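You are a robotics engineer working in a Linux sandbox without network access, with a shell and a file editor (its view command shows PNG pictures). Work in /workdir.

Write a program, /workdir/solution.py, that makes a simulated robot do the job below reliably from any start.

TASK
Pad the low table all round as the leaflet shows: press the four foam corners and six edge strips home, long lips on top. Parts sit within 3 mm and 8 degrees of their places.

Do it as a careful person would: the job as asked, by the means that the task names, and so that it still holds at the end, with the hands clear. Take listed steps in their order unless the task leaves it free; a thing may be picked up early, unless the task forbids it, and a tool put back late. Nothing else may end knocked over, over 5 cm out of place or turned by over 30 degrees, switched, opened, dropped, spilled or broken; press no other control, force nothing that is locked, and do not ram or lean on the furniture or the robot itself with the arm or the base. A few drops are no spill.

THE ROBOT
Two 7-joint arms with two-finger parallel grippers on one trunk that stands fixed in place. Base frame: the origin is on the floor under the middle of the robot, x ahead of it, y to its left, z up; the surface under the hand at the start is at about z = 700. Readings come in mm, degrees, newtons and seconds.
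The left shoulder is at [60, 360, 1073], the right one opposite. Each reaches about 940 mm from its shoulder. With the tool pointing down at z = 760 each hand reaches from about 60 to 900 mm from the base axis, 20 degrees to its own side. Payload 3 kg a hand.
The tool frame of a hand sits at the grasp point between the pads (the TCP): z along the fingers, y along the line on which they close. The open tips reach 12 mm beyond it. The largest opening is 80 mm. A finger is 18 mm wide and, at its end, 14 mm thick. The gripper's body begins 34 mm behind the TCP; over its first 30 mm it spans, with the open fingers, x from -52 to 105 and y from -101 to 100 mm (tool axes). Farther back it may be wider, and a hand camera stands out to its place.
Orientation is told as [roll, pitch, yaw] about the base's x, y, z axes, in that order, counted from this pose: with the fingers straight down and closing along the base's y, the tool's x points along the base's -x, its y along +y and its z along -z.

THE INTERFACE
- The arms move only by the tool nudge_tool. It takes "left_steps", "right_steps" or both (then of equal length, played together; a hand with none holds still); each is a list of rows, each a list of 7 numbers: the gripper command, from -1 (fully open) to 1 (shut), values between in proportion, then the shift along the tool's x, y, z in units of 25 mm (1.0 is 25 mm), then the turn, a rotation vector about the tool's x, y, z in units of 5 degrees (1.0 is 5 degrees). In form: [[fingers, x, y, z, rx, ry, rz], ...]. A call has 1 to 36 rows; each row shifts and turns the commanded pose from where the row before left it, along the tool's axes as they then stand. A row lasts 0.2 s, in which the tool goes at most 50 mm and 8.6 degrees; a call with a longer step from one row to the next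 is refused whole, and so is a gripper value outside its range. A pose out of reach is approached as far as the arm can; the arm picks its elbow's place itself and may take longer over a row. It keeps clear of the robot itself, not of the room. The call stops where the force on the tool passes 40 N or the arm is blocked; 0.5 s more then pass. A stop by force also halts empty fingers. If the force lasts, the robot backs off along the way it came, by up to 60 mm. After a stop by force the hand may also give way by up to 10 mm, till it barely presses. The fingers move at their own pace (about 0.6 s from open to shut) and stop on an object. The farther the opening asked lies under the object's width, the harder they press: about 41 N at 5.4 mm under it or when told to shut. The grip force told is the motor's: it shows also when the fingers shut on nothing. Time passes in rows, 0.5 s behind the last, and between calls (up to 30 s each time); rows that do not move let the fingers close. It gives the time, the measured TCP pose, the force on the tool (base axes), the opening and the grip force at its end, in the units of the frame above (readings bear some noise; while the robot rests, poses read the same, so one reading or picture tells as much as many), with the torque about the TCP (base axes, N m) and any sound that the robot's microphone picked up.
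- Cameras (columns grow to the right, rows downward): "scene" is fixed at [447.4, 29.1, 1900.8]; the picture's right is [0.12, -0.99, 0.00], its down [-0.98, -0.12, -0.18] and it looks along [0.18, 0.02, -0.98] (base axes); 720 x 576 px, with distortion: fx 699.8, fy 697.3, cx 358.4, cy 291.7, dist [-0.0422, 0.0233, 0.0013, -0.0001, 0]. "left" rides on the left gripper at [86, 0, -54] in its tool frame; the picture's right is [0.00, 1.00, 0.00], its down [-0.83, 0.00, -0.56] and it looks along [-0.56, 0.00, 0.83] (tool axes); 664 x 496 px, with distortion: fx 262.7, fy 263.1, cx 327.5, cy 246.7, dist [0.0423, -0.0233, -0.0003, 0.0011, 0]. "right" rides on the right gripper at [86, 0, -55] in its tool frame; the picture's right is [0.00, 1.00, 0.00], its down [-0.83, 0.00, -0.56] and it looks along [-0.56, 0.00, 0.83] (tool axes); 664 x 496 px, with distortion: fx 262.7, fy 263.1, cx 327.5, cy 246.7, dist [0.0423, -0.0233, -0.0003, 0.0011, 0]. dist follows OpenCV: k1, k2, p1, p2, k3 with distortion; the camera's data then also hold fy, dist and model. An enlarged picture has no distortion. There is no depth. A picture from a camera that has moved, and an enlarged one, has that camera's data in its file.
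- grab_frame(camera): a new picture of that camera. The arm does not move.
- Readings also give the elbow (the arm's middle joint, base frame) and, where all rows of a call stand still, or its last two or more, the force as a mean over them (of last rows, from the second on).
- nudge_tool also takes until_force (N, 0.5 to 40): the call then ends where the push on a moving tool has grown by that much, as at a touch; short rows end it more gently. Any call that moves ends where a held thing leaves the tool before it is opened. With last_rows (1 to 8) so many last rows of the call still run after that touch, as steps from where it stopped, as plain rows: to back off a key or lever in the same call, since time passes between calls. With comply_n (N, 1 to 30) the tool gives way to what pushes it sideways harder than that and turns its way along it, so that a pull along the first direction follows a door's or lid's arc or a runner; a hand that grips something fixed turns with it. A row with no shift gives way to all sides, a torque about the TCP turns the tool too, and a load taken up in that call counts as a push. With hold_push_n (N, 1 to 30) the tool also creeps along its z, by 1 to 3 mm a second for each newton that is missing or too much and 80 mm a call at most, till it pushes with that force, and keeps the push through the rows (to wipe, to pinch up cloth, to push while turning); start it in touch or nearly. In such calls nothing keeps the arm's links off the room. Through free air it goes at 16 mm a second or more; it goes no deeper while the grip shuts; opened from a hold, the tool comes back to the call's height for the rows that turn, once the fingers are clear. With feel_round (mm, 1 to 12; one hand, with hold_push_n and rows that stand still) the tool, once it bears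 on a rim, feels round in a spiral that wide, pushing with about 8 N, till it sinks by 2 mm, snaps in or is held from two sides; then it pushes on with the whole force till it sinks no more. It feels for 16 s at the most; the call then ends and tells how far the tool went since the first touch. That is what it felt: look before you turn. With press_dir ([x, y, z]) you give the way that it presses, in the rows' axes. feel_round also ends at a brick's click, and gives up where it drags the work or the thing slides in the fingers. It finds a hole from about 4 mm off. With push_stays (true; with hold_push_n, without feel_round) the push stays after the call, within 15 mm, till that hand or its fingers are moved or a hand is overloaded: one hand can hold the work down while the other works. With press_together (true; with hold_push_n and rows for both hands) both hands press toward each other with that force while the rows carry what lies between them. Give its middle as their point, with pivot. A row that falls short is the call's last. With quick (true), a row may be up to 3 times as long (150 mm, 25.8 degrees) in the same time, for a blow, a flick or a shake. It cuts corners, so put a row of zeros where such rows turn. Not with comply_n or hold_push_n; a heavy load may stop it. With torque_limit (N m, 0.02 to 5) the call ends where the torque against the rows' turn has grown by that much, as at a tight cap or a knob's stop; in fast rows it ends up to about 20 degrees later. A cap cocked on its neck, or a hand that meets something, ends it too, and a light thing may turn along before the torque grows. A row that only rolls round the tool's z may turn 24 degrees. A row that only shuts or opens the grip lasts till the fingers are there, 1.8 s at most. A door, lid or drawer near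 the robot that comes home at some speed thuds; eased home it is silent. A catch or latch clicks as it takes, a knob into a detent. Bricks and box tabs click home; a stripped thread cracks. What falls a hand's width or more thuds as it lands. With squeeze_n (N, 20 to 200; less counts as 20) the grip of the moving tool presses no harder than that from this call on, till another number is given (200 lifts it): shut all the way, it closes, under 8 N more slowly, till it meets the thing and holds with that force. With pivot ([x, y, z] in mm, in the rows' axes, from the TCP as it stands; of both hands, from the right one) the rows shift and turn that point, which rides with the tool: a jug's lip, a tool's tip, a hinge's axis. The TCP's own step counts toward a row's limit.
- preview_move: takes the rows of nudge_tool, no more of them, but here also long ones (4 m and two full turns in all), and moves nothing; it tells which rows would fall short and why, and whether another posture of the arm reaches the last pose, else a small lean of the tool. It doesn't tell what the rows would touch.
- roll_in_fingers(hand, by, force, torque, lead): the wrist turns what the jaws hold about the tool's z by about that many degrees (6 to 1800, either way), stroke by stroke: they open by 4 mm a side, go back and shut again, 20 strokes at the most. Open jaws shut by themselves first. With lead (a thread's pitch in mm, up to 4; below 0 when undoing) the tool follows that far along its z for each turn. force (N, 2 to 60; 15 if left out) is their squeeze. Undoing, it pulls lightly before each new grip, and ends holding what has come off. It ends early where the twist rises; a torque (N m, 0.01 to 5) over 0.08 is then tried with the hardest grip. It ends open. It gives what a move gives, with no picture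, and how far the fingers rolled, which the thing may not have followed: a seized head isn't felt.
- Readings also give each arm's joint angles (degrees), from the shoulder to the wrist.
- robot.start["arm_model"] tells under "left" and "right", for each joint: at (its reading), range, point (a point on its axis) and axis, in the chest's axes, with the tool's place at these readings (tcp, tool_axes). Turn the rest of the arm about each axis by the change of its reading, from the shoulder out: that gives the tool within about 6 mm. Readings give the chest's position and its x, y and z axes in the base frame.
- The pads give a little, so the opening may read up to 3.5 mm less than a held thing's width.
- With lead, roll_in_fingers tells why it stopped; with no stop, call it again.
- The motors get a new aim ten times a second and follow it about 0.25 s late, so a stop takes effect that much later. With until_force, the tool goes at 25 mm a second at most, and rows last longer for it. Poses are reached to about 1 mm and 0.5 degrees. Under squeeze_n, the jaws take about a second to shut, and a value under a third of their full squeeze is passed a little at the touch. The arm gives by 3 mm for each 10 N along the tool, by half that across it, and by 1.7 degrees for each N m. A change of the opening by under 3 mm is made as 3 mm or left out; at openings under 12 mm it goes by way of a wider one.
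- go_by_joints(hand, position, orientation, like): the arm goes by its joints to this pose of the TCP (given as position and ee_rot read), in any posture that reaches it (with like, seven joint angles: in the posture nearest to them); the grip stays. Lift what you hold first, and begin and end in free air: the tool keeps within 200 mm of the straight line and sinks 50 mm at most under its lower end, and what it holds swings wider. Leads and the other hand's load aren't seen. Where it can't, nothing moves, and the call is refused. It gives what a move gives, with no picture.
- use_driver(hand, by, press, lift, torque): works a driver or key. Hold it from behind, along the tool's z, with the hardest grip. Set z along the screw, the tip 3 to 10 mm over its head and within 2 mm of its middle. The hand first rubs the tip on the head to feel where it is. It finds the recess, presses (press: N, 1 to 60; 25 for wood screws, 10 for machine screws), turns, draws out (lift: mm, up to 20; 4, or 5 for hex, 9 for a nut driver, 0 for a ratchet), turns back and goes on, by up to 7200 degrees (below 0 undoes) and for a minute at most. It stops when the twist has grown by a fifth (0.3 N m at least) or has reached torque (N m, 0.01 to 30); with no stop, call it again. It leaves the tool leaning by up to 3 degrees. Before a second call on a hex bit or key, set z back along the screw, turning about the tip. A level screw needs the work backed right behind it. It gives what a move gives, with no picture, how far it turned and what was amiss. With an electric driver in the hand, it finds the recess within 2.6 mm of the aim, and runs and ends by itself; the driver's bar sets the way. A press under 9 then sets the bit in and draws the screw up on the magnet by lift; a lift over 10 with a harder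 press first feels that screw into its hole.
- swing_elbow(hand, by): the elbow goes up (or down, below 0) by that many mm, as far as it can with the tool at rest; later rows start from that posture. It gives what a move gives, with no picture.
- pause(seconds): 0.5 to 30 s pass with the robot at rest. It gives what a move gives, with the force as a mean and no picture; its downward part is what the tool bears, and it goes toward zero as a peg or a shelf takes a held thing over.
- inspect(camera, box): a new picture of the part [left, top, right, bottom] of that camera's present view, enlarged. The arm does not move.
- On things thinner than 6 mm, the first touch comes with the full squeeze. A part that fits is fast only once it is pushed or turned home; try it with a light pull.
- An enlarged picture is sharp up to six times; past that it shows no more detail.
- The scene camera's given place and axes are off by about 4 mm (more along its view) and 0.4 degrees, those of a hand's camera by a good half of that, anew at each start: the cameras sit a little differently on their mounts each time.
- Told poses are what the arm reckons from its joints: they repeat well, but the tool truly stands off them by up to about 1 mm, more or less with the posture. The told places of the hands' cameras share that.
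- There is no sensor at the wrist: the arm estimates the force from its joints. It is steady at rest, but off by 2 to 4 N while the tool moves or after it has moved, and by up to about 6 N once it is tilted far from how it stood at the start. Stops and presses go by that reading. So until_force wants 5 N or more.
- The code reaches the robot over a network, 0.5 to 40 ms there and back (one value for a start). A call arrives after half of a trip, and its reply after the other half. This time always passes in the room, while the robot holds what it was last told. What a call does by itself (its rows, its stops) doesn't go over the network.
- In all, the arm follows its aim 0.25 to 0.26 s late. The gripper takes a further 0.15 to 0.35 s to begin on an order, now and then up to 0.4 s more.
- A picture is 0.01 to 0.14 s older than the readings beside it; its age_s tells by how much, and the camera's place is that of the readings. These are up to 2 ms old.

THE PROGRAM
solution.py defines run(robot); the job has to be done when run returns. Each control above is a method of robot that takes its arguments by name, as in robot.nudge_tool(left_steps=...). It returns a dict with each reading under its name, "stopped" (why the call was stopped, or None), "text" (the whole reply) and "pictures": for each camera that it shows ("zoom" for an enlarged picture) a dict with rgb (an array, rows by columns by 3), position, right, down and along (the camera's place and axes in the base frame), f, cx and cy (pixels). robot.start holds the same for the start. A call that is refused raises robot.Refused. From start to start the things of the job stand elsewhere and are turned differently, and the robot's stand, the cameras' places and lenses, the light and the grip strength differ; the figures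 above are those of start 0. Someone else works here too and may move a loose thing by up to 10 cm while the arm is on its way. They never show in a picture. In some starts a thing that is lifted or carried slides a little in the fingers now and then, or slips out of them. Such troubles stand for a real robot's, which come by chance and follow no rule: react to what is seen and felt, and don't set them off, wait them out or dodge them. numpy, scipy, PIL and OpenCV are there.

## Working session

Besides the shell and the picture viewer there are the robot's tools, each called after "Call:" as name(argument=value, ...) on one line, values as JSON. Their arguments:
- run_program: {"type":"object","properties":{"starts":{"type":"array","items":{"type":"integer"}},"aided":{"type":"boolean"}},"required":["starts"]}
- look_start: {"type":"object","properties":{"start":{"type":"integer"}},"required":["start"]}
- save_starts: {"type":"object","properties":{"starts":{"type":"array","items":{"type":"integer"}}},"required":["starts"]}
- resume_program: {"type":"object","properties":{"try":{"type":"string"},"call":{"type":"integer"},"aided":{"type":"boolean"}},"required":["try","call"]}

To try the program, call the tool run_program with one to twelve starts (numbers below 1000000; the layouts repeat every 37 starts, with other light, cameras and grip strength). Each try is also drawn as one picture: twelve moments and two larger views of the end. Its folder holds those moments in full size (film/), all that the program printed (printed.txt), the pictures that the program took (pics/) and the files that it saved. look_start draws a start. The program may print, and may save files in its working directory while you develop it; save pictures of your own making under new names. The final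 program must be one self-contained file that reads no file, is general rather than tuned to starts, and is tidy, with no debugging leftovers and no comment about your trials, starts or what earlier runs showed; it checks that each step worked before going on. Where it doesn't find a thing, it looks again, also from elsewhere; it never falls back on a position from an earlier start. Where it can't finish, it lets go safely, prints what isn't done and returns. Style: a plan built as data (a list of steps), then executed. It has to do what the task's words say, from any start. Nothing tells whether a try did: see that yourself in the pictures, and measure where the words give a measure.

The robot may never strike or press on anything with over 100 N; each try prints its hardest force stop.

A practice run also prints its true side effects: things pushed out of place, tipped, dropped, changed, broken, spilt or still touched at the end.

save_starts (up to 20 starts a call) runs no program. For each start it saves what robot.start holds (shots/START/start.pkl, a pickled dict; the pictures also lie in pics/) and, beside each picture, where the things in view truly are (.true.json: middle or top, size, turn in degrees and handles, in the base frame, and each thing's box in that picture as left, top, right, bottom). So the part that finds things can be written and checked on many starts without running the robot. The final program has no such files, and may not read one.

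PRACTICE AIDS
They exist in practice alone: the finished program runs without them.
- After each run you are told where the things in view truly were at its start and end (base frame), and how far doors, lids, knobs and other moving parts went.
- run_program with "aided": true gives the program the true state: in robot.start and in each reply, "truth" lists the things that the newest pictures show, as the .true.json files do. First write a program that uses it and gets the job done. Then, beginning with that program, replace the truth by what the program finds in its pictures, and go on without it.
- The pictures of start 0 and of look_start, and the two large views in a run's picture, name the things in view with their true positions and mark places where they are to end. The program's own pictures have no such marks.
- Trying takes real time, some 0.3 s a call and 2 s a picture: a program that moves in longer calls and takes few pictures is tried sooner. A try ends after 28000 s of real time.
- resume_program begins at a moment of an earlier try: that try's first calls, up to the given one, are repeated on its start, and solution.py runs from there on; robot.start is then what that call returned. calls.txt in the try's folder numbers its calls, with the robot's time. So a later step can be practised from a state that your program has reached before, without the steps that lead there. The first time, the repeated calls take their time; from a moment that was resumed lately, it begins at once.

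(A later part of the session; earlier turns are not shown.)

View /workdir/pics/a.png

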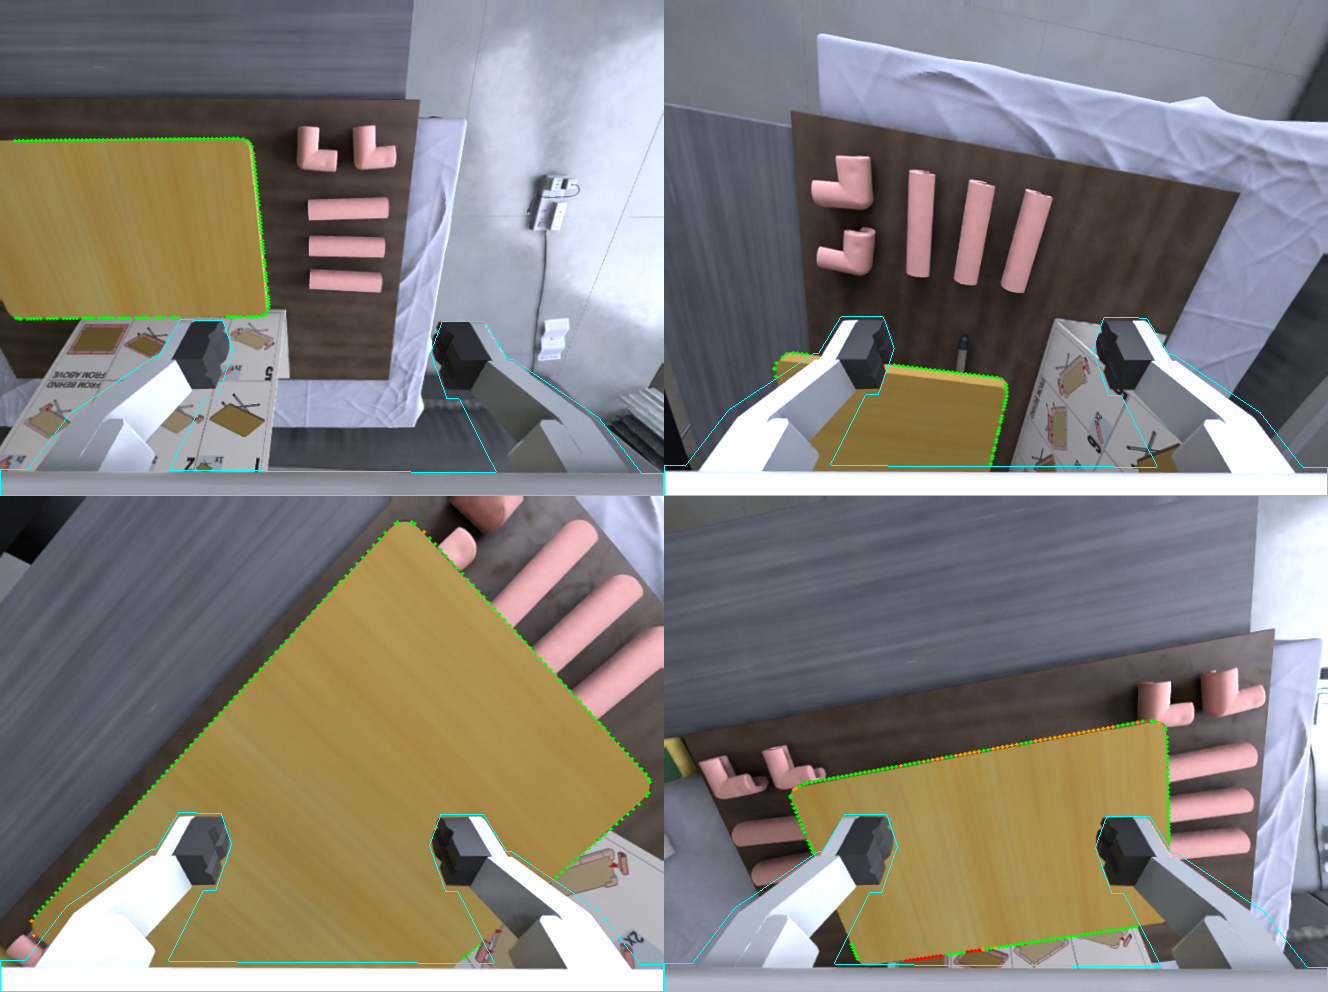

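```bash
cd /workdir && ls && wc -l src/*.py dev.py off.py && cat src/a_geometry.py src/b_arms.py src/c_body.py
```

```text
base.py
body.py
dev.py
last.sh
lib.py
mk.sh
off.py
pics
runs
shots
show.sh
solution.py
src
start0
t1.py
t2.py
t3.py
t4.py
t5.py
t6.py
t7.py
t8.py
t9.py
tools.py
   78 src/a_geometry.py
  137 src/b_arms.py
  108 src/c_body.py
  108 src/d_things.py
  218 src/e_sight.py
   70 src/f_routes.py
   28 src/g_grips.py
   79 dev.py
   34 off.py
  860 total
"""Pads a low table with four foam corners and six foam edge strips.

Lengths are in mm, angles in degrees, forces in N; poses are 4 x 4 matrices.
A guard's frame has its origin in the middle of its bounding box, x towards
the mouth of its slot and z towards its long lip.  The table's frame lies in
the middle of its top, x along the long sides and z up.
"""
import itertools
from dataclasses import dataclass, field

import cv2
import numpy as np
from scipy.optimize import least_squares, linear_sum_assignment
from scipy.spatial import ConvexHull
from scipy.spatial.distance import cdist
from scipy.spatial.transform import Rotation

UP = np.array([0.0, 0.0, 1.0])


# ---------------------------------------------------------------- poses

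def shift(x=0.0, y=0.0, z=0.0):
    pose = np.eye(4)
    pose[:3, 3] = x, y, z
    return pose


def turn(axis, degrees):
    if isinstance(axis, str):
        axis = np.eye(3)["xyz".index(axis)]
    pose = np.eye(4)
    pose[:3, :3] = Rotation.from_rotvec(np.radians(degrees) * unit(axis)).as_matrix()
    return pose


def twist(step):
    """The pose of a shift (mm) followed by a rotation vector (radians)."""
    pose = shift(*step[:3])
    pose[:3, :3] = Rotation.from_rotvec(step[3:6]).as_matrix()
    return pose


def untwist(pose):
    return np.r_[pose[:3, 3], Rotation.from_matrix(pose[:3, :3]).as_rotvec()]


def inverse(pose):
    back = np.eye(4)
    back[:3, :3] = pose[:3, :3].T
    back[:3, 3] = -pose[:3, :3].T @ pose[:3, 3]
    return back


def apply(pose, points):
    return np.asarray(points, float) @ pose[:3, :3].T + pose[:3, 3]


def unit(vector):
    vector = np.asarray(vector, float)
    return vector / np.maximum(np.linalg.norm(vector, axis=-1, keepdims=True), 1e-9)


def gap(a, b):
    """How far two poses lie apart, in mm and in degrees."""
    step = untwist(inverse(a) @ b)
    return np.linalg.norm(step[:3]), np.degrees(np.linalg.norm(step[3:]))


def heading(vector):
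    return np.degrees(np.arctan2(vector[1], vector[0]))


def wrap(degrees):
    return (degrees + 180.0) % 360.0 - 180.0


FINGERS_DOWN = turn("y", 180)


# ---------------------------------------------------------------- the arms and what they may hit

FINGERTIP = 12.0


def box_points(low, high, spacing):
    """Points spread over the faces of a box."""
    axes = [np.linspace(a, b, int(np.ceil((b - a) / spacing)) + 1) for a, b in zip(low, high)]
    grid = np.array(list(itertools.product(*axes)))
    return grid[(np.isclose(grid, low) | np.isclose(grid, high)).any(axis=1)]


def beads(start, end, radius):
    """Spheres (x, y, z, radius) along a line."""
    count = int(np.ceil(np.linalg.norm(np.subtract(end, start)) / (0.7 * radius))) + 1
    return np.c_[np.linspace(start, end, count), np.full(count, radius)]


def hand_shell():
    """Points on the gripper's body and on its camera, in the tool frame."""
    return np.vstack([box_points((-14, -102, -60), (14, 102, -34), 15),
                      box_points((-31, -102, -100), (31, 102, -60), 21),
                      box_points((-52, -16, -100), (-31, 16, -50), 17),
                      box_points((68, -16, -76), (105, 16, -34), 15),
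                      box_points((31, -10, -115), (70, 10, -65), 20)])


def finger_shell(opening):
    """Points on both fingers, in the tool frame."""
    half = opening / 2
    finger = np.vstack([box_points((-9, half, -6), (9, half + 14, FINGERTIP), 9),
                        box_points((-10, half + 8, -34), (10, half + 26, -20), 10)])
    return np.vstack([finger, finger * (1, -1, 1)])


HAND_SHELL = hand_shell()
HAND_BEADS = np.vstack([beads((0, -76, -67), (0, 76, -67), 40), beads((-30, 0, -75), (-30, 0, -76), 30),
                        beads((86, 0, -54), (45, 0, -100), 27), beads((0, -18, -12), (0, 18, -12), 28),
                        beads((0, 0, -125), (0, 0, -255), 52)])


class Arm:
    """Kinematics and a bead model of one arm; the methods take many postures at once."""

    def __init__(self, start, name):
        model = start["arm_model"][name]
        chest = shift(*start["chest position"])
        chest[:3, :3] = np.array(start["chest axes"]).T
        self.side = 1 if name == "left" else -1
        self.zero = np.radians(model["at"])
        self.low, self.high = np.radians(model["range"]).T
        self.points = apply(chest, model["point"])
        self.axes = unit(np.array(model["axis"]) @ chest[:3, :3].T)
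        self.tool = shift(*model["tcp"])
        self.tool[:3, :3] = Rotation.from_matrix(np.array(model["tool_axes"]).T).as_matrix()
        self.tool = chest @ self.tool
        self.links, self.beads = self.make_beads()

    def make_beads(self):
        shoulder, _, upper, elbow, wrist, _, _ = self.points
        forearm = unit(self.axes[4] * np.sign(self.axes[4] @ (wrist - elbow)))
        inward = -self.side * self.axes[5]
        flange = apply(self.tool, (0, 0, -207))
        grip = turn("z", 45 * self.side)
        handle = beads(apply(grip, (40, 0, -125)), apply(grip, (75, 0, -125)), 30)
        hand = np.vstack([HAND_BEADS, handle])
        groups = [(2, beads(shoulder, upper, 68)),
                  (3, beads(elbow - 50 * self.axes[3], elbow + 50 * self.axes[3], 66)),
                  (4, beads(wrist - 340 * forearm, wrist - 210 * forearm, 62)),
                  (4, beads(wrist - 190 * forearm + 45 * inward, wrist - 60 * forearm + 88 * inward, 40)),
                  (4, beads(wrist + 75 * inward, wrist + 10 * inward, 56)),
                  (5, beads(wrist, flange, 56)),
                  (6, np.c_[apply(self.tool, hand[:, :3]), hand[:, 3]])]
        return np.concatenate([[link] * len(group) for link, group in groups]), np.vstack([g for _, g in groups])

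    def frames(self, joints):
        """How each link has moved from the model's posture."""
        turned = np.atleast_2d(joints) - self.zero
        steps = np.zeros(turned.shape + (4, 4))
        rotations = Rotation.from_rotvec((turned[..., None] * self.axes).reshape(-1, 3)).as_matrix()
        steps[..., :3, :3] = rotations.reshape(turned.shape + (3, 3))
        steps[..., :3, 3] = self.points - np.einsum("njab,jb->nja", steps[..., :3, :3], self.points)
        steps[..., 3, 3] = 1
        for joint in range(1, 7):
            steps[:, joint] = steps[:, joint - 1] @ steps[:, joint]
        return steps

    def spheres(self, joints):
        frames = self.frames(joints)[:, self.links]
        return np.einsum("nbij,bj->nbi", frames[..., :3, :3], self.beads[:, :3]) + frames[..., :3, 3]

    def solve(self, poses, joints, rounds=25):
        """Postures near the given ones for these tool poses, and whether they get there."""
        poses = np.asarray(poses).reshape(-1, 4, 4)
        joints = np.array(np.broadcast_to(joints, (len(poses), 7)))
        for _ in range(rounds):
            frames = self.frames(joints)
            tools = frames[:, 6] @ self.tool
            spin = Rotation.from_matrix(poses[:, :3, :3] @ tools[:, :3, :3].transpose(0, 2, 1)).as_rotvec()
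            error = np.c_[(poses[:, :3, 3] - tools[:, :3, 3]) / 300, spin]
            axes = np.einsum("njab,jb->nja", frames[..., :3, :3], self.axes)
            points = np.einsum("njab,jb->nja", frames[..., :3, :3], self.points) + frames[..., :3, 3]
            columns = np.concatenate([np.cross(axes, tools[:, None, :3, 3] - points) / 300, axes], axis=2)
            jacobian = columns.transpose(0, 2, 1)
            back = columns @ np.linalg.inv(jacobian @ columns + 1e-3 * np.eye(6))
            pull = 0.2 * self.comfort(joints)
            step = pull + np.einsum("nij,nj->ni", back, error - np.einsum("nij,nj->ni", jacobian, pull))
            step /= np.maximum(1, np.abs(step).max(axis=1, keepdims=True) / 0.4)
            joints = np.clip(joints + step, self.low, self.high)
        return joints, np.linalg.norm(error, axis=1) < 0.008

    def reach(self, poses):
        """Postures for these tool poses, and how awkward each is: 0 at ease, 1 at a limit, inf out of reach."""
        poses = np.asarray(poses).reshape(-1, 4, 4)
        joints = np.tile(np.radians([0, 30, 0, 105, 0, 45, -45.0]), (len(poses), 1))
        way = poses[:, :3, 3] - self.points[0]
        joints[:, 0] = np.arctan2(way[:, 1], way[:, 0]) * self.axes[0, 2]
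        frames = self.frames(joints)[:, 6]
        spin = poses[:, :3, :3] @ (frames @ self.tool)[:, :3, :3].transpose(0, 2, 1)
        joints[:, 6] += np.einsum("ni,ni->n", Rotation.from_matrix(spin).as_rotvec(), frames[:, :3, :3] @ self.axes[6])
        joints, there = self.solve(poses, np.clip(joints, self.low, self.high))
        stretch = (80 - np.degrees(joints[:, 3])) / 42
        strain = np.maximum.reduce([stretch, (35 - self.slack(joints)) / 27, np.zeros(len(poses))]) ** 2
        return joints, np.where(there & (strain <= 1), strain, np.inf)

    def comfort(self, joints):
        """The way in which the arm would like its joints to go: elbow up, away from the stops."""
        margin = np.radians(15)
        pull = np.maximum(self.low + margin - joints, 0) - np.maximum(joints - self.high + margin, 0)
        pull[:, 2] -= joints[:, 2]
        return 2 * pull

    def slack(self, joints):
        """The least room that any joint has left, in degrees."""
        return np.degrees(np.minimum(joints - self.low, self.high - joints).min(axis=-1))


# ---------------------------------------------------------------- moving

class Trouble(Exception):
    """A step has not gone as planned."""


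def between(a, b, share):
    """The pose that lies this share of the straight way from a to b."""
    return a @ twist(share * untwist(inverse(a) @ b))


def divide(poses, step, degrees):
    """The way through the poses, after the first one, cut into short pieces."""
    way = []
    for a, b in zip(poses, poses[1:]):
        length, angle = gap(a, b)
        count = int(max(1, np.ceil(length / step), np.ceil(angle / degrees)))
        way += [between(a, b, (k + 1) / count) for k in range(count)]
    return way


def raised(pose, by):
    return shift(z=by) @ pose


class Body:
    """The robot's controls and its newest readings."""

    def __init__(self, robot):
        self.robot = robot
        self.reading = robot.start
        self.sounds = []
        self.hands = [Hand(self, "left"), Hand(self, "right")]

    def call(self, control, **arguments):
        try:
            self.reading = {**self.reading, **getattr(self.robot, control)(**arguments)}
        except self.robot.Refused as refusal:
            raise Trouble(f"{control} was refused: {refusal}") from refusal
        self.sounds += [line for line in self.reading["text"].splitlines() if line.startswith("heard")]
        return self.reading

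    def play(self, ways, **options):
        """Takes the hands along equally long ways; tells whether they got to the end."""
        rows = {f"{hand.name}_steps": hand.rows(way) for hand, way in ways.items()}
        for first in range(0, max(map(len, rows.values())), 36):
            piece = {name: steps[first:first + 36] for name, steps in rows.items()}
            if self.call("nudge_tool", **piece, **options)["stopped"]:
                return False
        return True

    def wait(self, seconds):
        self.call("pause", seconds=seconds)

    def other(self, hand):
        return self.hands[hand is self.hands[0]]


class Hand:
    def __init__(self, body, name):
        self.body, self.name = body, name
        self.arm = Arm(body.reading, name)
        self.asked = float(np.clip(self.opening, 0, 80))

    def read(self, what):
        return np.array(self.body.reading[f"{self.name}_{what}"], float)

    @property
    def pose(self):
        pose = shift(*self.read("position"))
        pose[:3, :3] = Rotation.from_euler("xyz", self.read("ee_rot"), degrees=True).as_matrix()
        return pose @ FINGERS_DOWN

    @property
    def joints(self):
        return np.radians(self.read("joint angles"))

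    @property
    def force(self):
        return self.read("ft_force")

    @property
    def opening(self):
        return float(self.read("opening"))

    def rows(self, way):
        steps = [untwist(inverse(a) @ b) for a, b in zip([self.pose] + way, way)]
        return [[1 - self.asked / 40, *map(float, s[:3] / 25), *map(float, np.degrees(s[3:]) / 5)] for s in steps]

    def go(self, *poses, step=30, degrees=8, **options):
        return self.body.play({self: divide([self.pose, *poses], step, degrees)}, **options)

    def settle(self, pose, within=0.4, **options):
        """Takes out the last millimetre that the arm's joints leave."""
        for _ in range(4):
            length, angle = gap(self.pose, pose)
            if length < within and angle < 0.4:
                break
            self.go(between(self.pose, pose, 0.8), **options)

    def stay(self, rows=1, **options):
        return self.body.play({self: [self.pose] * rows}, **options)

    def open_to(self, width, **options):
        self.asked = float(np.clip(width, 0, 80))
        self.stay(**options)
```

```bash
cd /workdir && cat src/d_things.py src/e_sight.py
```

```text
# ---------------------------------------------------------------- the things of the job

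class Solid:
    """A union of convex pieces, each given by its corners."""

    def __init__(self, *pieces):
        hulls = [ConvexHull(piece) for piece in pieces]
        planes = [np.unique(hull.equations.round(4), axis=0) for hull in hulls]
        self.planes = np.array([np.resize(each, (max(map(len, planes)), 4)) for each in planes], np.float32)
        self.points = np.vstack([hull.points[hull.vertices] for hull in hulls])
        self.low, self.high = self.points.min(axis=0), self.points.max(axis=0)
        edges = [(hull.points[np.delete(hull.simplices[a], k)], hull.equations[[a, b]])
                 for hull in hulls for (a, k), b in np.ndenumerate(hull.neighbors)
                 if a < b and hull.equations[a, :3] @ hull.equations[b, :3] < 0.99999]
        self.edges, self.sides = map(np.array, zip(*edges))

    def hit(self, eye, rays):
        """How far along each ray the solid begins, and its normal there."""
        depth, normals = np.full(len(rays), np.inf), np.zeros((len(rays), 3))
        with np.errstate(divide="ignore", invalid="ignore"):
            ends = np.stack([(self.low - eye) / rays, (self.high - eye) / rays])
            near = np.flatnonzero(np.maximum(ends.min(axis=0).max(axis=1), 0) < ends.max(axis=0).min(axis=1))
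            slopes = np.tensordot(rays[near].astype(np.float32), self.planes[..., :3], (1, 2))
            crossings = -(self.planes @ np.append(eye, 1).astype(np.float32)) / slopes
        entries = np.where(slopes < 0, crossings, -np.inf)
        inside = entries.max(axis=2)
        inside[(inside > np.where(slopes > 0, crossings, np.inf).min(axis=2)) | (inside < 0)] = np.inf
        piece, each = inside.argmin(axis=1), np.arange(len(near))
        depth[near] = inside[each, piece]
        normals[near] = self.planes[piece, entries[each, piece].argmax(axis=1), :3]
        return depth, normals

    def distance(self, points):
        """About how far each point lies outside."""
        far = np.linalg.norm(np.maximum(np.maximum(self.low - points, points - self.high), 0), axis=-1)
        near = far < 15
        inside = np.tensordot(points[near], self.planes[..., :3], (1, 2)) + self.planes[..., 3]
        far[near] = np.maximum(inside.max(axis=2).min(axis=1), np.where(far[near] > 0, far[near], -np.inf))
        return far

    def outline(self, eye):
        """The edges on the pieces' outlines as seen from the eye, and the way out of the piece at each."""
        facing = self.sides @ np.append(eye, 1) > 0
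        chosen = facing[:, 0] != facing[:, 1]
        return self.edges[chosen], self.sides[chosen, :, :3].sum(axis=1)


# The section of the foam as three convex pieces; the first number grows towards the mouth.
SECTION = [[(-16.5, 5.9), (-14.3, 9.9), (-12.0, 12.8), (-9.8, 14.5), (-7.0, 15.9), (-3.7, 16.8), (0.3, 17.2),
            (4.2, 17.0), (8.5, 16.4), (12.4, 15.1), (16.5, 12.3), (17.2, 10.2), (15.9, 8.1), (13.8, 6.5), (8.6, 5.9)],
           [(-16.5, 5.9), (-17.2, 0.0), (-16.7, -5.9), (-6.5, -5.9), (-6.5, 5.9)],
           [(-16.7, -5.9), (-16.0, -9.6), (-14.2, -13.5), (-12.5, -16.1), (-10.4, -17.2), (2.1, -17.2), (3.6, -16.1),
            (5.0, -14.1), (5.7, -11.1), (5.0, -8.8), (3.3, -7.0), (1.0, -5.9)]]
FOAM = 34.4
STRIP_LENGTH, LEG_LENGTH = 139.0, 66.0
CORNER_TIP = -37.7
TOP_SIZE, TOP_ROUNDING = np.array([384.0, 243.0, 11.6]), 15.0
TABLE_HEIGHT = 146.0


def corner_piece(section, leg):
    """One convex piece of one leg, from its end face round to the mitre."""
    bend, points = 10.9, []
    for u, z in section:
        inset = u + FOAM / 2
        points.append((LEG_LENGTH, inset, z))
        if inset >= bend:
            points.append((inset, inset, z))
        else:
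            points += [(bend - (bend - inset) * np.sin(a), bend - (bend - inset) * np.cos(a), z)
                       for a in np.radians([0, 22.5, 45])]
    return apply(shift(CORNER_TIP) @ turn("z", 45), np.array(points) * (1, -1, 1)) * (1, leg, 1)


def table_top():
    arc = np.radians(np.linspace(0, 90, 5))
    quarter = TOP_SIZE[:2] / 2 - TOP_ROUNDING + TOP_ROUNDING * np.c_[np.cos(arc), np.sin(arc)]
    quarter = np.c_[quarter, np.full(5, TOP_SIZE[2] / 2)]
    return Solid(np.vstack([quarter * signs for signs in itertools.product((1, -1), repeat=3)]))


SOLIDS = {"strip": Solid(*[[(u, y * STRIP_LENGTH / 2, z) for u, z in piece for y in (1, -1)] for piece in SECTION]),
          "corner": Solid(*[corner_piece(piece, leg) for piece in SECTION for leg in (1, -1)]),
          "table": table_top(),
          "legs": Solid(box_points((-150, -85, TOP_SIZE[2] / 2 - TABLE_HEIGHT), (150, 85, 0), 300))}


@dataclass(eq=False)
class Thing:
    """Something with a pose, which counts from what carries it: a hand, the table or the room."""
    kind: str
    pose: np.ndarray
    carrier: object = None
    width: float = 1.0  # between the fingers, before they squash it

    @property
    def colour(self):
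        return {"table": "yellow", "legs": None}.get(self.kind, "pink")

    @property
    def solid(self):
        return SOLIDS[self.kind]

    @property
    def place(self):
        return self.pose if self.carrier is None else self.carrier.pose @ self.pose


# ---------------------------------------------------------------- seeing

PINK = np.array([0.29, 0.03])  # the foam's log red/green and log green/blue
FINGER = Solid(box_points((-9.5, -0.5, -8), (9.5, 15, 10), 99),
               np.vstack([box_points((-10, 4, -8), (10, 16, -5), 99), box_points((-11, 8, -36), (11, 28, -22), 99)]))
PALM = Solid(box_points((-14, -104, -70), (14, 104, -34), 999))


@dataclass(eq=False)
class Camera:
    """What has been learned about a camera: how its mount is off, and its colour cast."""
    pose: np.ndarray = field(default_factory=shift)
    cast: np.ndarray = field(default_factory=lambda: np.zeros(2))


def ramp(values, width):
    return np.clip(0.5 + values / width, 0, 1)


class View:
    """A picture without distortion, and where the robot was when it was taken."""

    def __init__(self, picture, camera, hands, owner):
        self.camera, self.owner = camera, owner
        self.focal = np.array([picture["f"], picture.get("fy", picture["f"])])
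        self.centre = np.array([picture["cx"], picture["cy"]])
        matrix = np.r_[np.c_[np.diag(self.focal), self.centre], [[0, 0, 1]]]
        self.size = np.array(picture["rgb"].shape[1::-1])
        maps = cv2.initUndistortRectifyMap(matrix, np.array(picture["dist"]), None, matrix, self.size, cv2.CV_32FC1)
        self.rgb = cv2.remap(np.float32(picture["rgb"]), *maps, cv2.INTER_LINEAR, borderMode=cv2.BORDER_REPLICATE)
        self.told = shift(*picture["position"])
        self.told[:3, :3] = Rotation.from_matrix(np.c_[picture["right"], picture["down"], picture["along"]]).as_matrix()
        self.tools = {hand: hand.pose for hand in hands}
        self.openings = {hand: hand.opening for hand in hands}
        self.beads = np.vstack([np.c_[hand.arm.spheres(hand.joints)[0], hand.arm.beads[:, 3]]
                                for hand in hands if hand is not owner])
        self.classify()

    def chroma(self):
        logs = np.log(cv2.GaussianBlur(self.rgb, (0, 0), 0.7) + 4)
        return logs[..., :2] - logs[..., 1:]

    def classify(self):
        red, green = np.moveaxis(self.chroma() - np.float32(self.camera.cast), 2, 0)
        self.colours = {"pink": ramp(np.minimum(red - green - 0.16, red - 0.14), 0.06),
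                        "yellow": ramp(np.minimum(green - 0.4, green - red - 0.17), 0.08)}

    @property
    def pose(self):
        return self.told @ self.camera.pose

    def frame_of(self, thing):
        """Where the thing was, in the camera's frame."""
        if thing.carrier in self.tools:
            squash = np.diag([1, min(1, (self.openings[thing.carrier] + 2) / thing.width), 1, 1])
            return inverse(self.pose) @ self.tools[thing.carrier] @ squash @ thing.pose
        return inverse(self.pose) @ thing.place

    def pixels(self, points):
        """Where points of the camera's frame show."""
        return self.centre + self.focal * points[..., :2] / np.maximum(points[..., 2:], 1)

    def rays(self, pixels):
        return np.c_[(pixels - self.centre) / self.focal, np.ones(len(pixels))]

    def inside(self, pixels, margin=10):
        return ((pixels > margin) & (pixels < self.size - 1 - margin)).all(axis=-1)

    def read(self, image, pixels):
        grid = np.float32(pixels).reshape(len(pixels), -1, 2)
        values = [cv2.remap(image, grid[k:k + 30000], None, cv2.INTER_LINEAR) for k in range(0, len(grid), 30000)]
        return np.concatenate(values).reshape(pixels.shape[:-1] + image.shape[2:])

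    def robot_depth(self, rays):
        """How far along each ray the robot itself gets in the way."""
        centres = apply(inverse(self.pose), self.beads[:, :3])
        along = unit(rays) @ centres.T
        covered = ((centres ** 2).sum(axis=1) - along ** 2 < (self.beads[:, 3] + 8) ** 2) & (along > 0)
        depth = np.where(covered, along - self.beads[:, 3], np.inf).min(axis=1) / np.linalg.norm(rays, axis=1)
        if self.owner:
            tool, half = inverse(self.pose) @ self.tools[self.owner], self.openings[self.owner] / 2
            for solid, frame in ((PALM, tool), (FINGER, tool @ shift(y=half)),
                                 (FINGER, tool @ turn("z", 180) @ shift(y=half))):
                depth = np.minimum(depth, cast(solid, frame, rays)[0])
        return depth

    def render(self, pixels, things):
        """For each pixel: the depth, the number of the thing that shows (-1 for none) and its normal."""
        rays = self.rays(pixels)
        hits = [cast(thing.solid, self.frame_of(thing), rays) for thing in things]
        depths, normals = map(np.array, zip(*hits))
        first, each = depths.argmin(axis=0), np.arange(len(rays))
        return depths[first, each], np.where(np.isfinite(depths[first, each]), first, -1), normals[first, each]

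    def outline(self, thing, things):
        """Points of the thing where its colour should end in this picture, and the way across that edge."""
        frame = self.frame_of(thing)
        edges, outward = thing.solid.outline(np.linalg.inv(frame)[:3, 3])
        marks = np.cumsum(np.linalg.norm(edges[:, 1] - edges[:, 0], axis=1))
        along = np.arange(0.5, marks[-1], 5.0 if thing.kind == "table" else 2.0)
        edge = np.searchsorted(marks, along)
        way = unit(edges[edge, 1] - edges[edge, 0])
        points = edges[edge, 1] - way * (marks[edge] - along)[:, None]
        seen = apply(frame, points)
        pixels = self.pixels(seen)
        across = unit(self.pixels(apply(frame, points + 0.1 * way)) - pixels) @ [[0, 1], [-1, 0]]
        across *= np.sign(((self.pixels(apply(frame, points + 0.1 * outward[edge])) - pixels) * across).sum(axis=1))[:, None]
        keep = np.flatnonzero((seen[:, 2] > 15) & self.inside(pixels, 12))
        keep = keep[np.unique((pixels[keep] // 4) @ (1, 999), return_index=True)[1]]
        if len(keep):
            probes = np.vstack([pixels[keep] + offset * across[keep] for offset in (-3, -0.7, 1, 3.5)])
            depth, shown, _ = self.render(probes, things)
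            shown = shown.reshape(4, -1)
            alike = np.array([other.colour == thing.colour for other in things] + [False])
            front = depth.reshape(4, -1)[2:] > seen[keep, 2] - 15
            free = self.robot_depth(self.rays(probes)).reshape(4, -1) > seen[keep, 2] + 25
            keep = keep[(shown[:2] == things.index(thing)).all(axis=0) & ~alike[shown[2:]].any(axis=0)
                        & front.all(axis=0) & free.all(axis=0)]
        return points[keep], across[keep]

    def find_edges(self, pixels, across, colour, reach):
        """How far across each pixel the colour really ends, and whether it was found to end."""
        steps = np.arange(-reach - 3, reach + 4)
        line = self.read(self.colours[colour], pixels[:, None] + steps[:, None] * across[:, None])
        sums = line[:, :-2] + line[:, 1:-1] + line[:, 2:]
        fall = (sums[:, :-4] - sums[:, 4:]) / 3
        best = (fall * np.exp(-0.5 * (steps[3:-3] / (1.5 * reach)) ** 2)).argmax(axis=1)
        offset = steps[3:-3][best].astype(float)
        found = (fall[np.arange(len(best)), best] > 0.5) & self.inside(pixels + offset[:, None] * across)
        for span in (3.0, 2.0):
            fine = offset[:, None] + np.linspace(-span, span, 13)
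            line = self.read(self.rgb, pixels[:, None] + fine[..., None] * across[:, None])
            change = (np.diff(line, axis=1) ** 2).sum(axis=2) + 1e-6
            offset = (change * (fine[:, 1:] + fine[:, :-1]) / 2).sum(axis=1) / change.sum(axis=1)
        return offset, found


def cast(solid, frame, rays):
    back = np.linalg.inv(frame)
    depth, normals = solid.hit(back[:3, 3], rays @ back[:3, :3].T)
    return depth, normals @ frame[:3, :3].T


def pixel_slope(view, seen, across):
    """How many pixels each point goes across its edge for a millimetre along each of the camera's axes."""
    slope = across * view.focal / seen[:, 2:]
    return np.c_[slope, -(slope * seen[:, :2]).sum(axis=1) / seen[:, 2]]


def match_edges(view, thing, things, reach):
    """Points of the thing's outline, and for each the line in the picture on which it should lie."""
    points, across = view.outline(thing, things)
    if not len(points):
        return points, across, np.zeros(0), 0
    pixels = view.pixels(apply(view.frame_of(thing), points))
    offset, found = view.find_edges(pixels, across, thing.colour, reach)
    return points[found], across[found], ((pixels * across).sum(axis=1) + offset)[found], len(points)


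def fit(doubts, views, things, reaches=(12, 6, 3, 2)):
    """Moves things and camera mounts until the outlines lie on the pictures' edges.

    doubts gives, for each that may move, how far it may be off along and about its own axes.
    Returns the share of the outlines that then fit, and how many points that are.
    """
    free = list(doubts)
    first = [item.pose for item in free]
    weights = np.concatenate([1 / np.r_[doubt[:3], np.radians(doubt[3:])] for doubt in doubts.values()])
    moving = [thing for thing in things if thing.colour and (thing in doubts or thing.carrier in doubts)]
    for reach in reaches:
        matches = [(view, thing, *match_edges(view, thing, things, reach)) for view in views for thing in moving]
        for _ in range(3):
            rows = [np.diag(weights)]
            errors = [weights * np.concatenate([untwist(inverse(a) @ item.pose) for a, item in zip(first, free)])]
            good = 0
            for view, thing, points, across, lines, _ in matches:
                seen = apply(view.frame_of(thing), points)
                error = (view.pixels(seen) * across).sum(axis=1) - lines
                slope = pixel_slope(view, seen, across)
                row = np.zeros((len(points), len(weights)))
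                for k, item in enumerate(free):
                    if item in (thing, thing.carrier, view.camera):
                        frame, sign = (shift(), -1) if item is view.camera else (view.frame_of(item), 1)
                        local = sign * slope @ frame[:3, :3]
                        row[:, 6 * k:6 * k + 6] = np.c_[local, np.cross(apply(inverse(frame), seen), local)]
                trust = 0.5 / np.sqrt(1 + (3 * error / reach) ** 2)
                rows.append(row * trust[:, None])
                errors.append(error * trust)
                good += int((np.abs(error) < 1.2).sum())
            step = np.linalg.lstsq(np.vstack(rows), -np.concatenate(errors), rcond=None)[0]
            for k, item in enumerate(free):
                item.pose = item.pose @ twist(step[6 * k:6 * k + 6])
    return good / max(sum(match[-1] for match in matches), 1), good


# Straight pieces of the outline of a wide open finger, on the face that the camera sees (tool y, z).
FINGER_OUTLINE = [((44.0, 9.2), (52.5, 9.2)), ((54.5, 7.0), (54.5, -4.5)), ((56.8, -8.4), (66.0, -21.4))]


def align_camera(view):
    """Finds where a hand's camera sits from the open fingers against the table's top; tells whether they fit."""
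    ends = np.array([[(9.0, side * y, z) for y, z in line] for line in FINGER_OUTLINE for side in (1, -1)])
    points = np.linspace(ends[:, 0], ends[:, 1], 10).reshape(-1, 3)
    inward = np.cross(np.tile(unit(ends[:, 1] - ends[:, 0]), (10, 1)), (1, 0, 0)) * np.sign(points[:, 1:2])
    for reach in (18, 18, 8, 3, 2):
        tool = inverse(view.pose) @ view.tools[view.owner]
        seen = apply(tool, points)
        pixels = view.pixels(seen)
        along = unit(view.pixels(apply(tool, points + 0.1 * np.cross(inward, (1, 0, 0)))) - pixels)
        across = along @ [[0, 1], [-1, 0]]
        across *= np.sign(((view.pixels(apply(tool, points + 0.1 * inward)) - pixels) * across).sum(axis=1))[:, None]
        offset, found = view.find_edges(pixels, across, "yellow", reach)
        slope = pixel_slope(view, seen, across)
        step = least_squares(lambda x: np.r_[(slope @ x + offset)[found], x / 20], np.zeros(3), loss="soft_l1").x
        view.camera.pose = view.camera.pose @ shift(*step)
    return (found & (np.abs(offset) < 1)).mean() > 0.7
```

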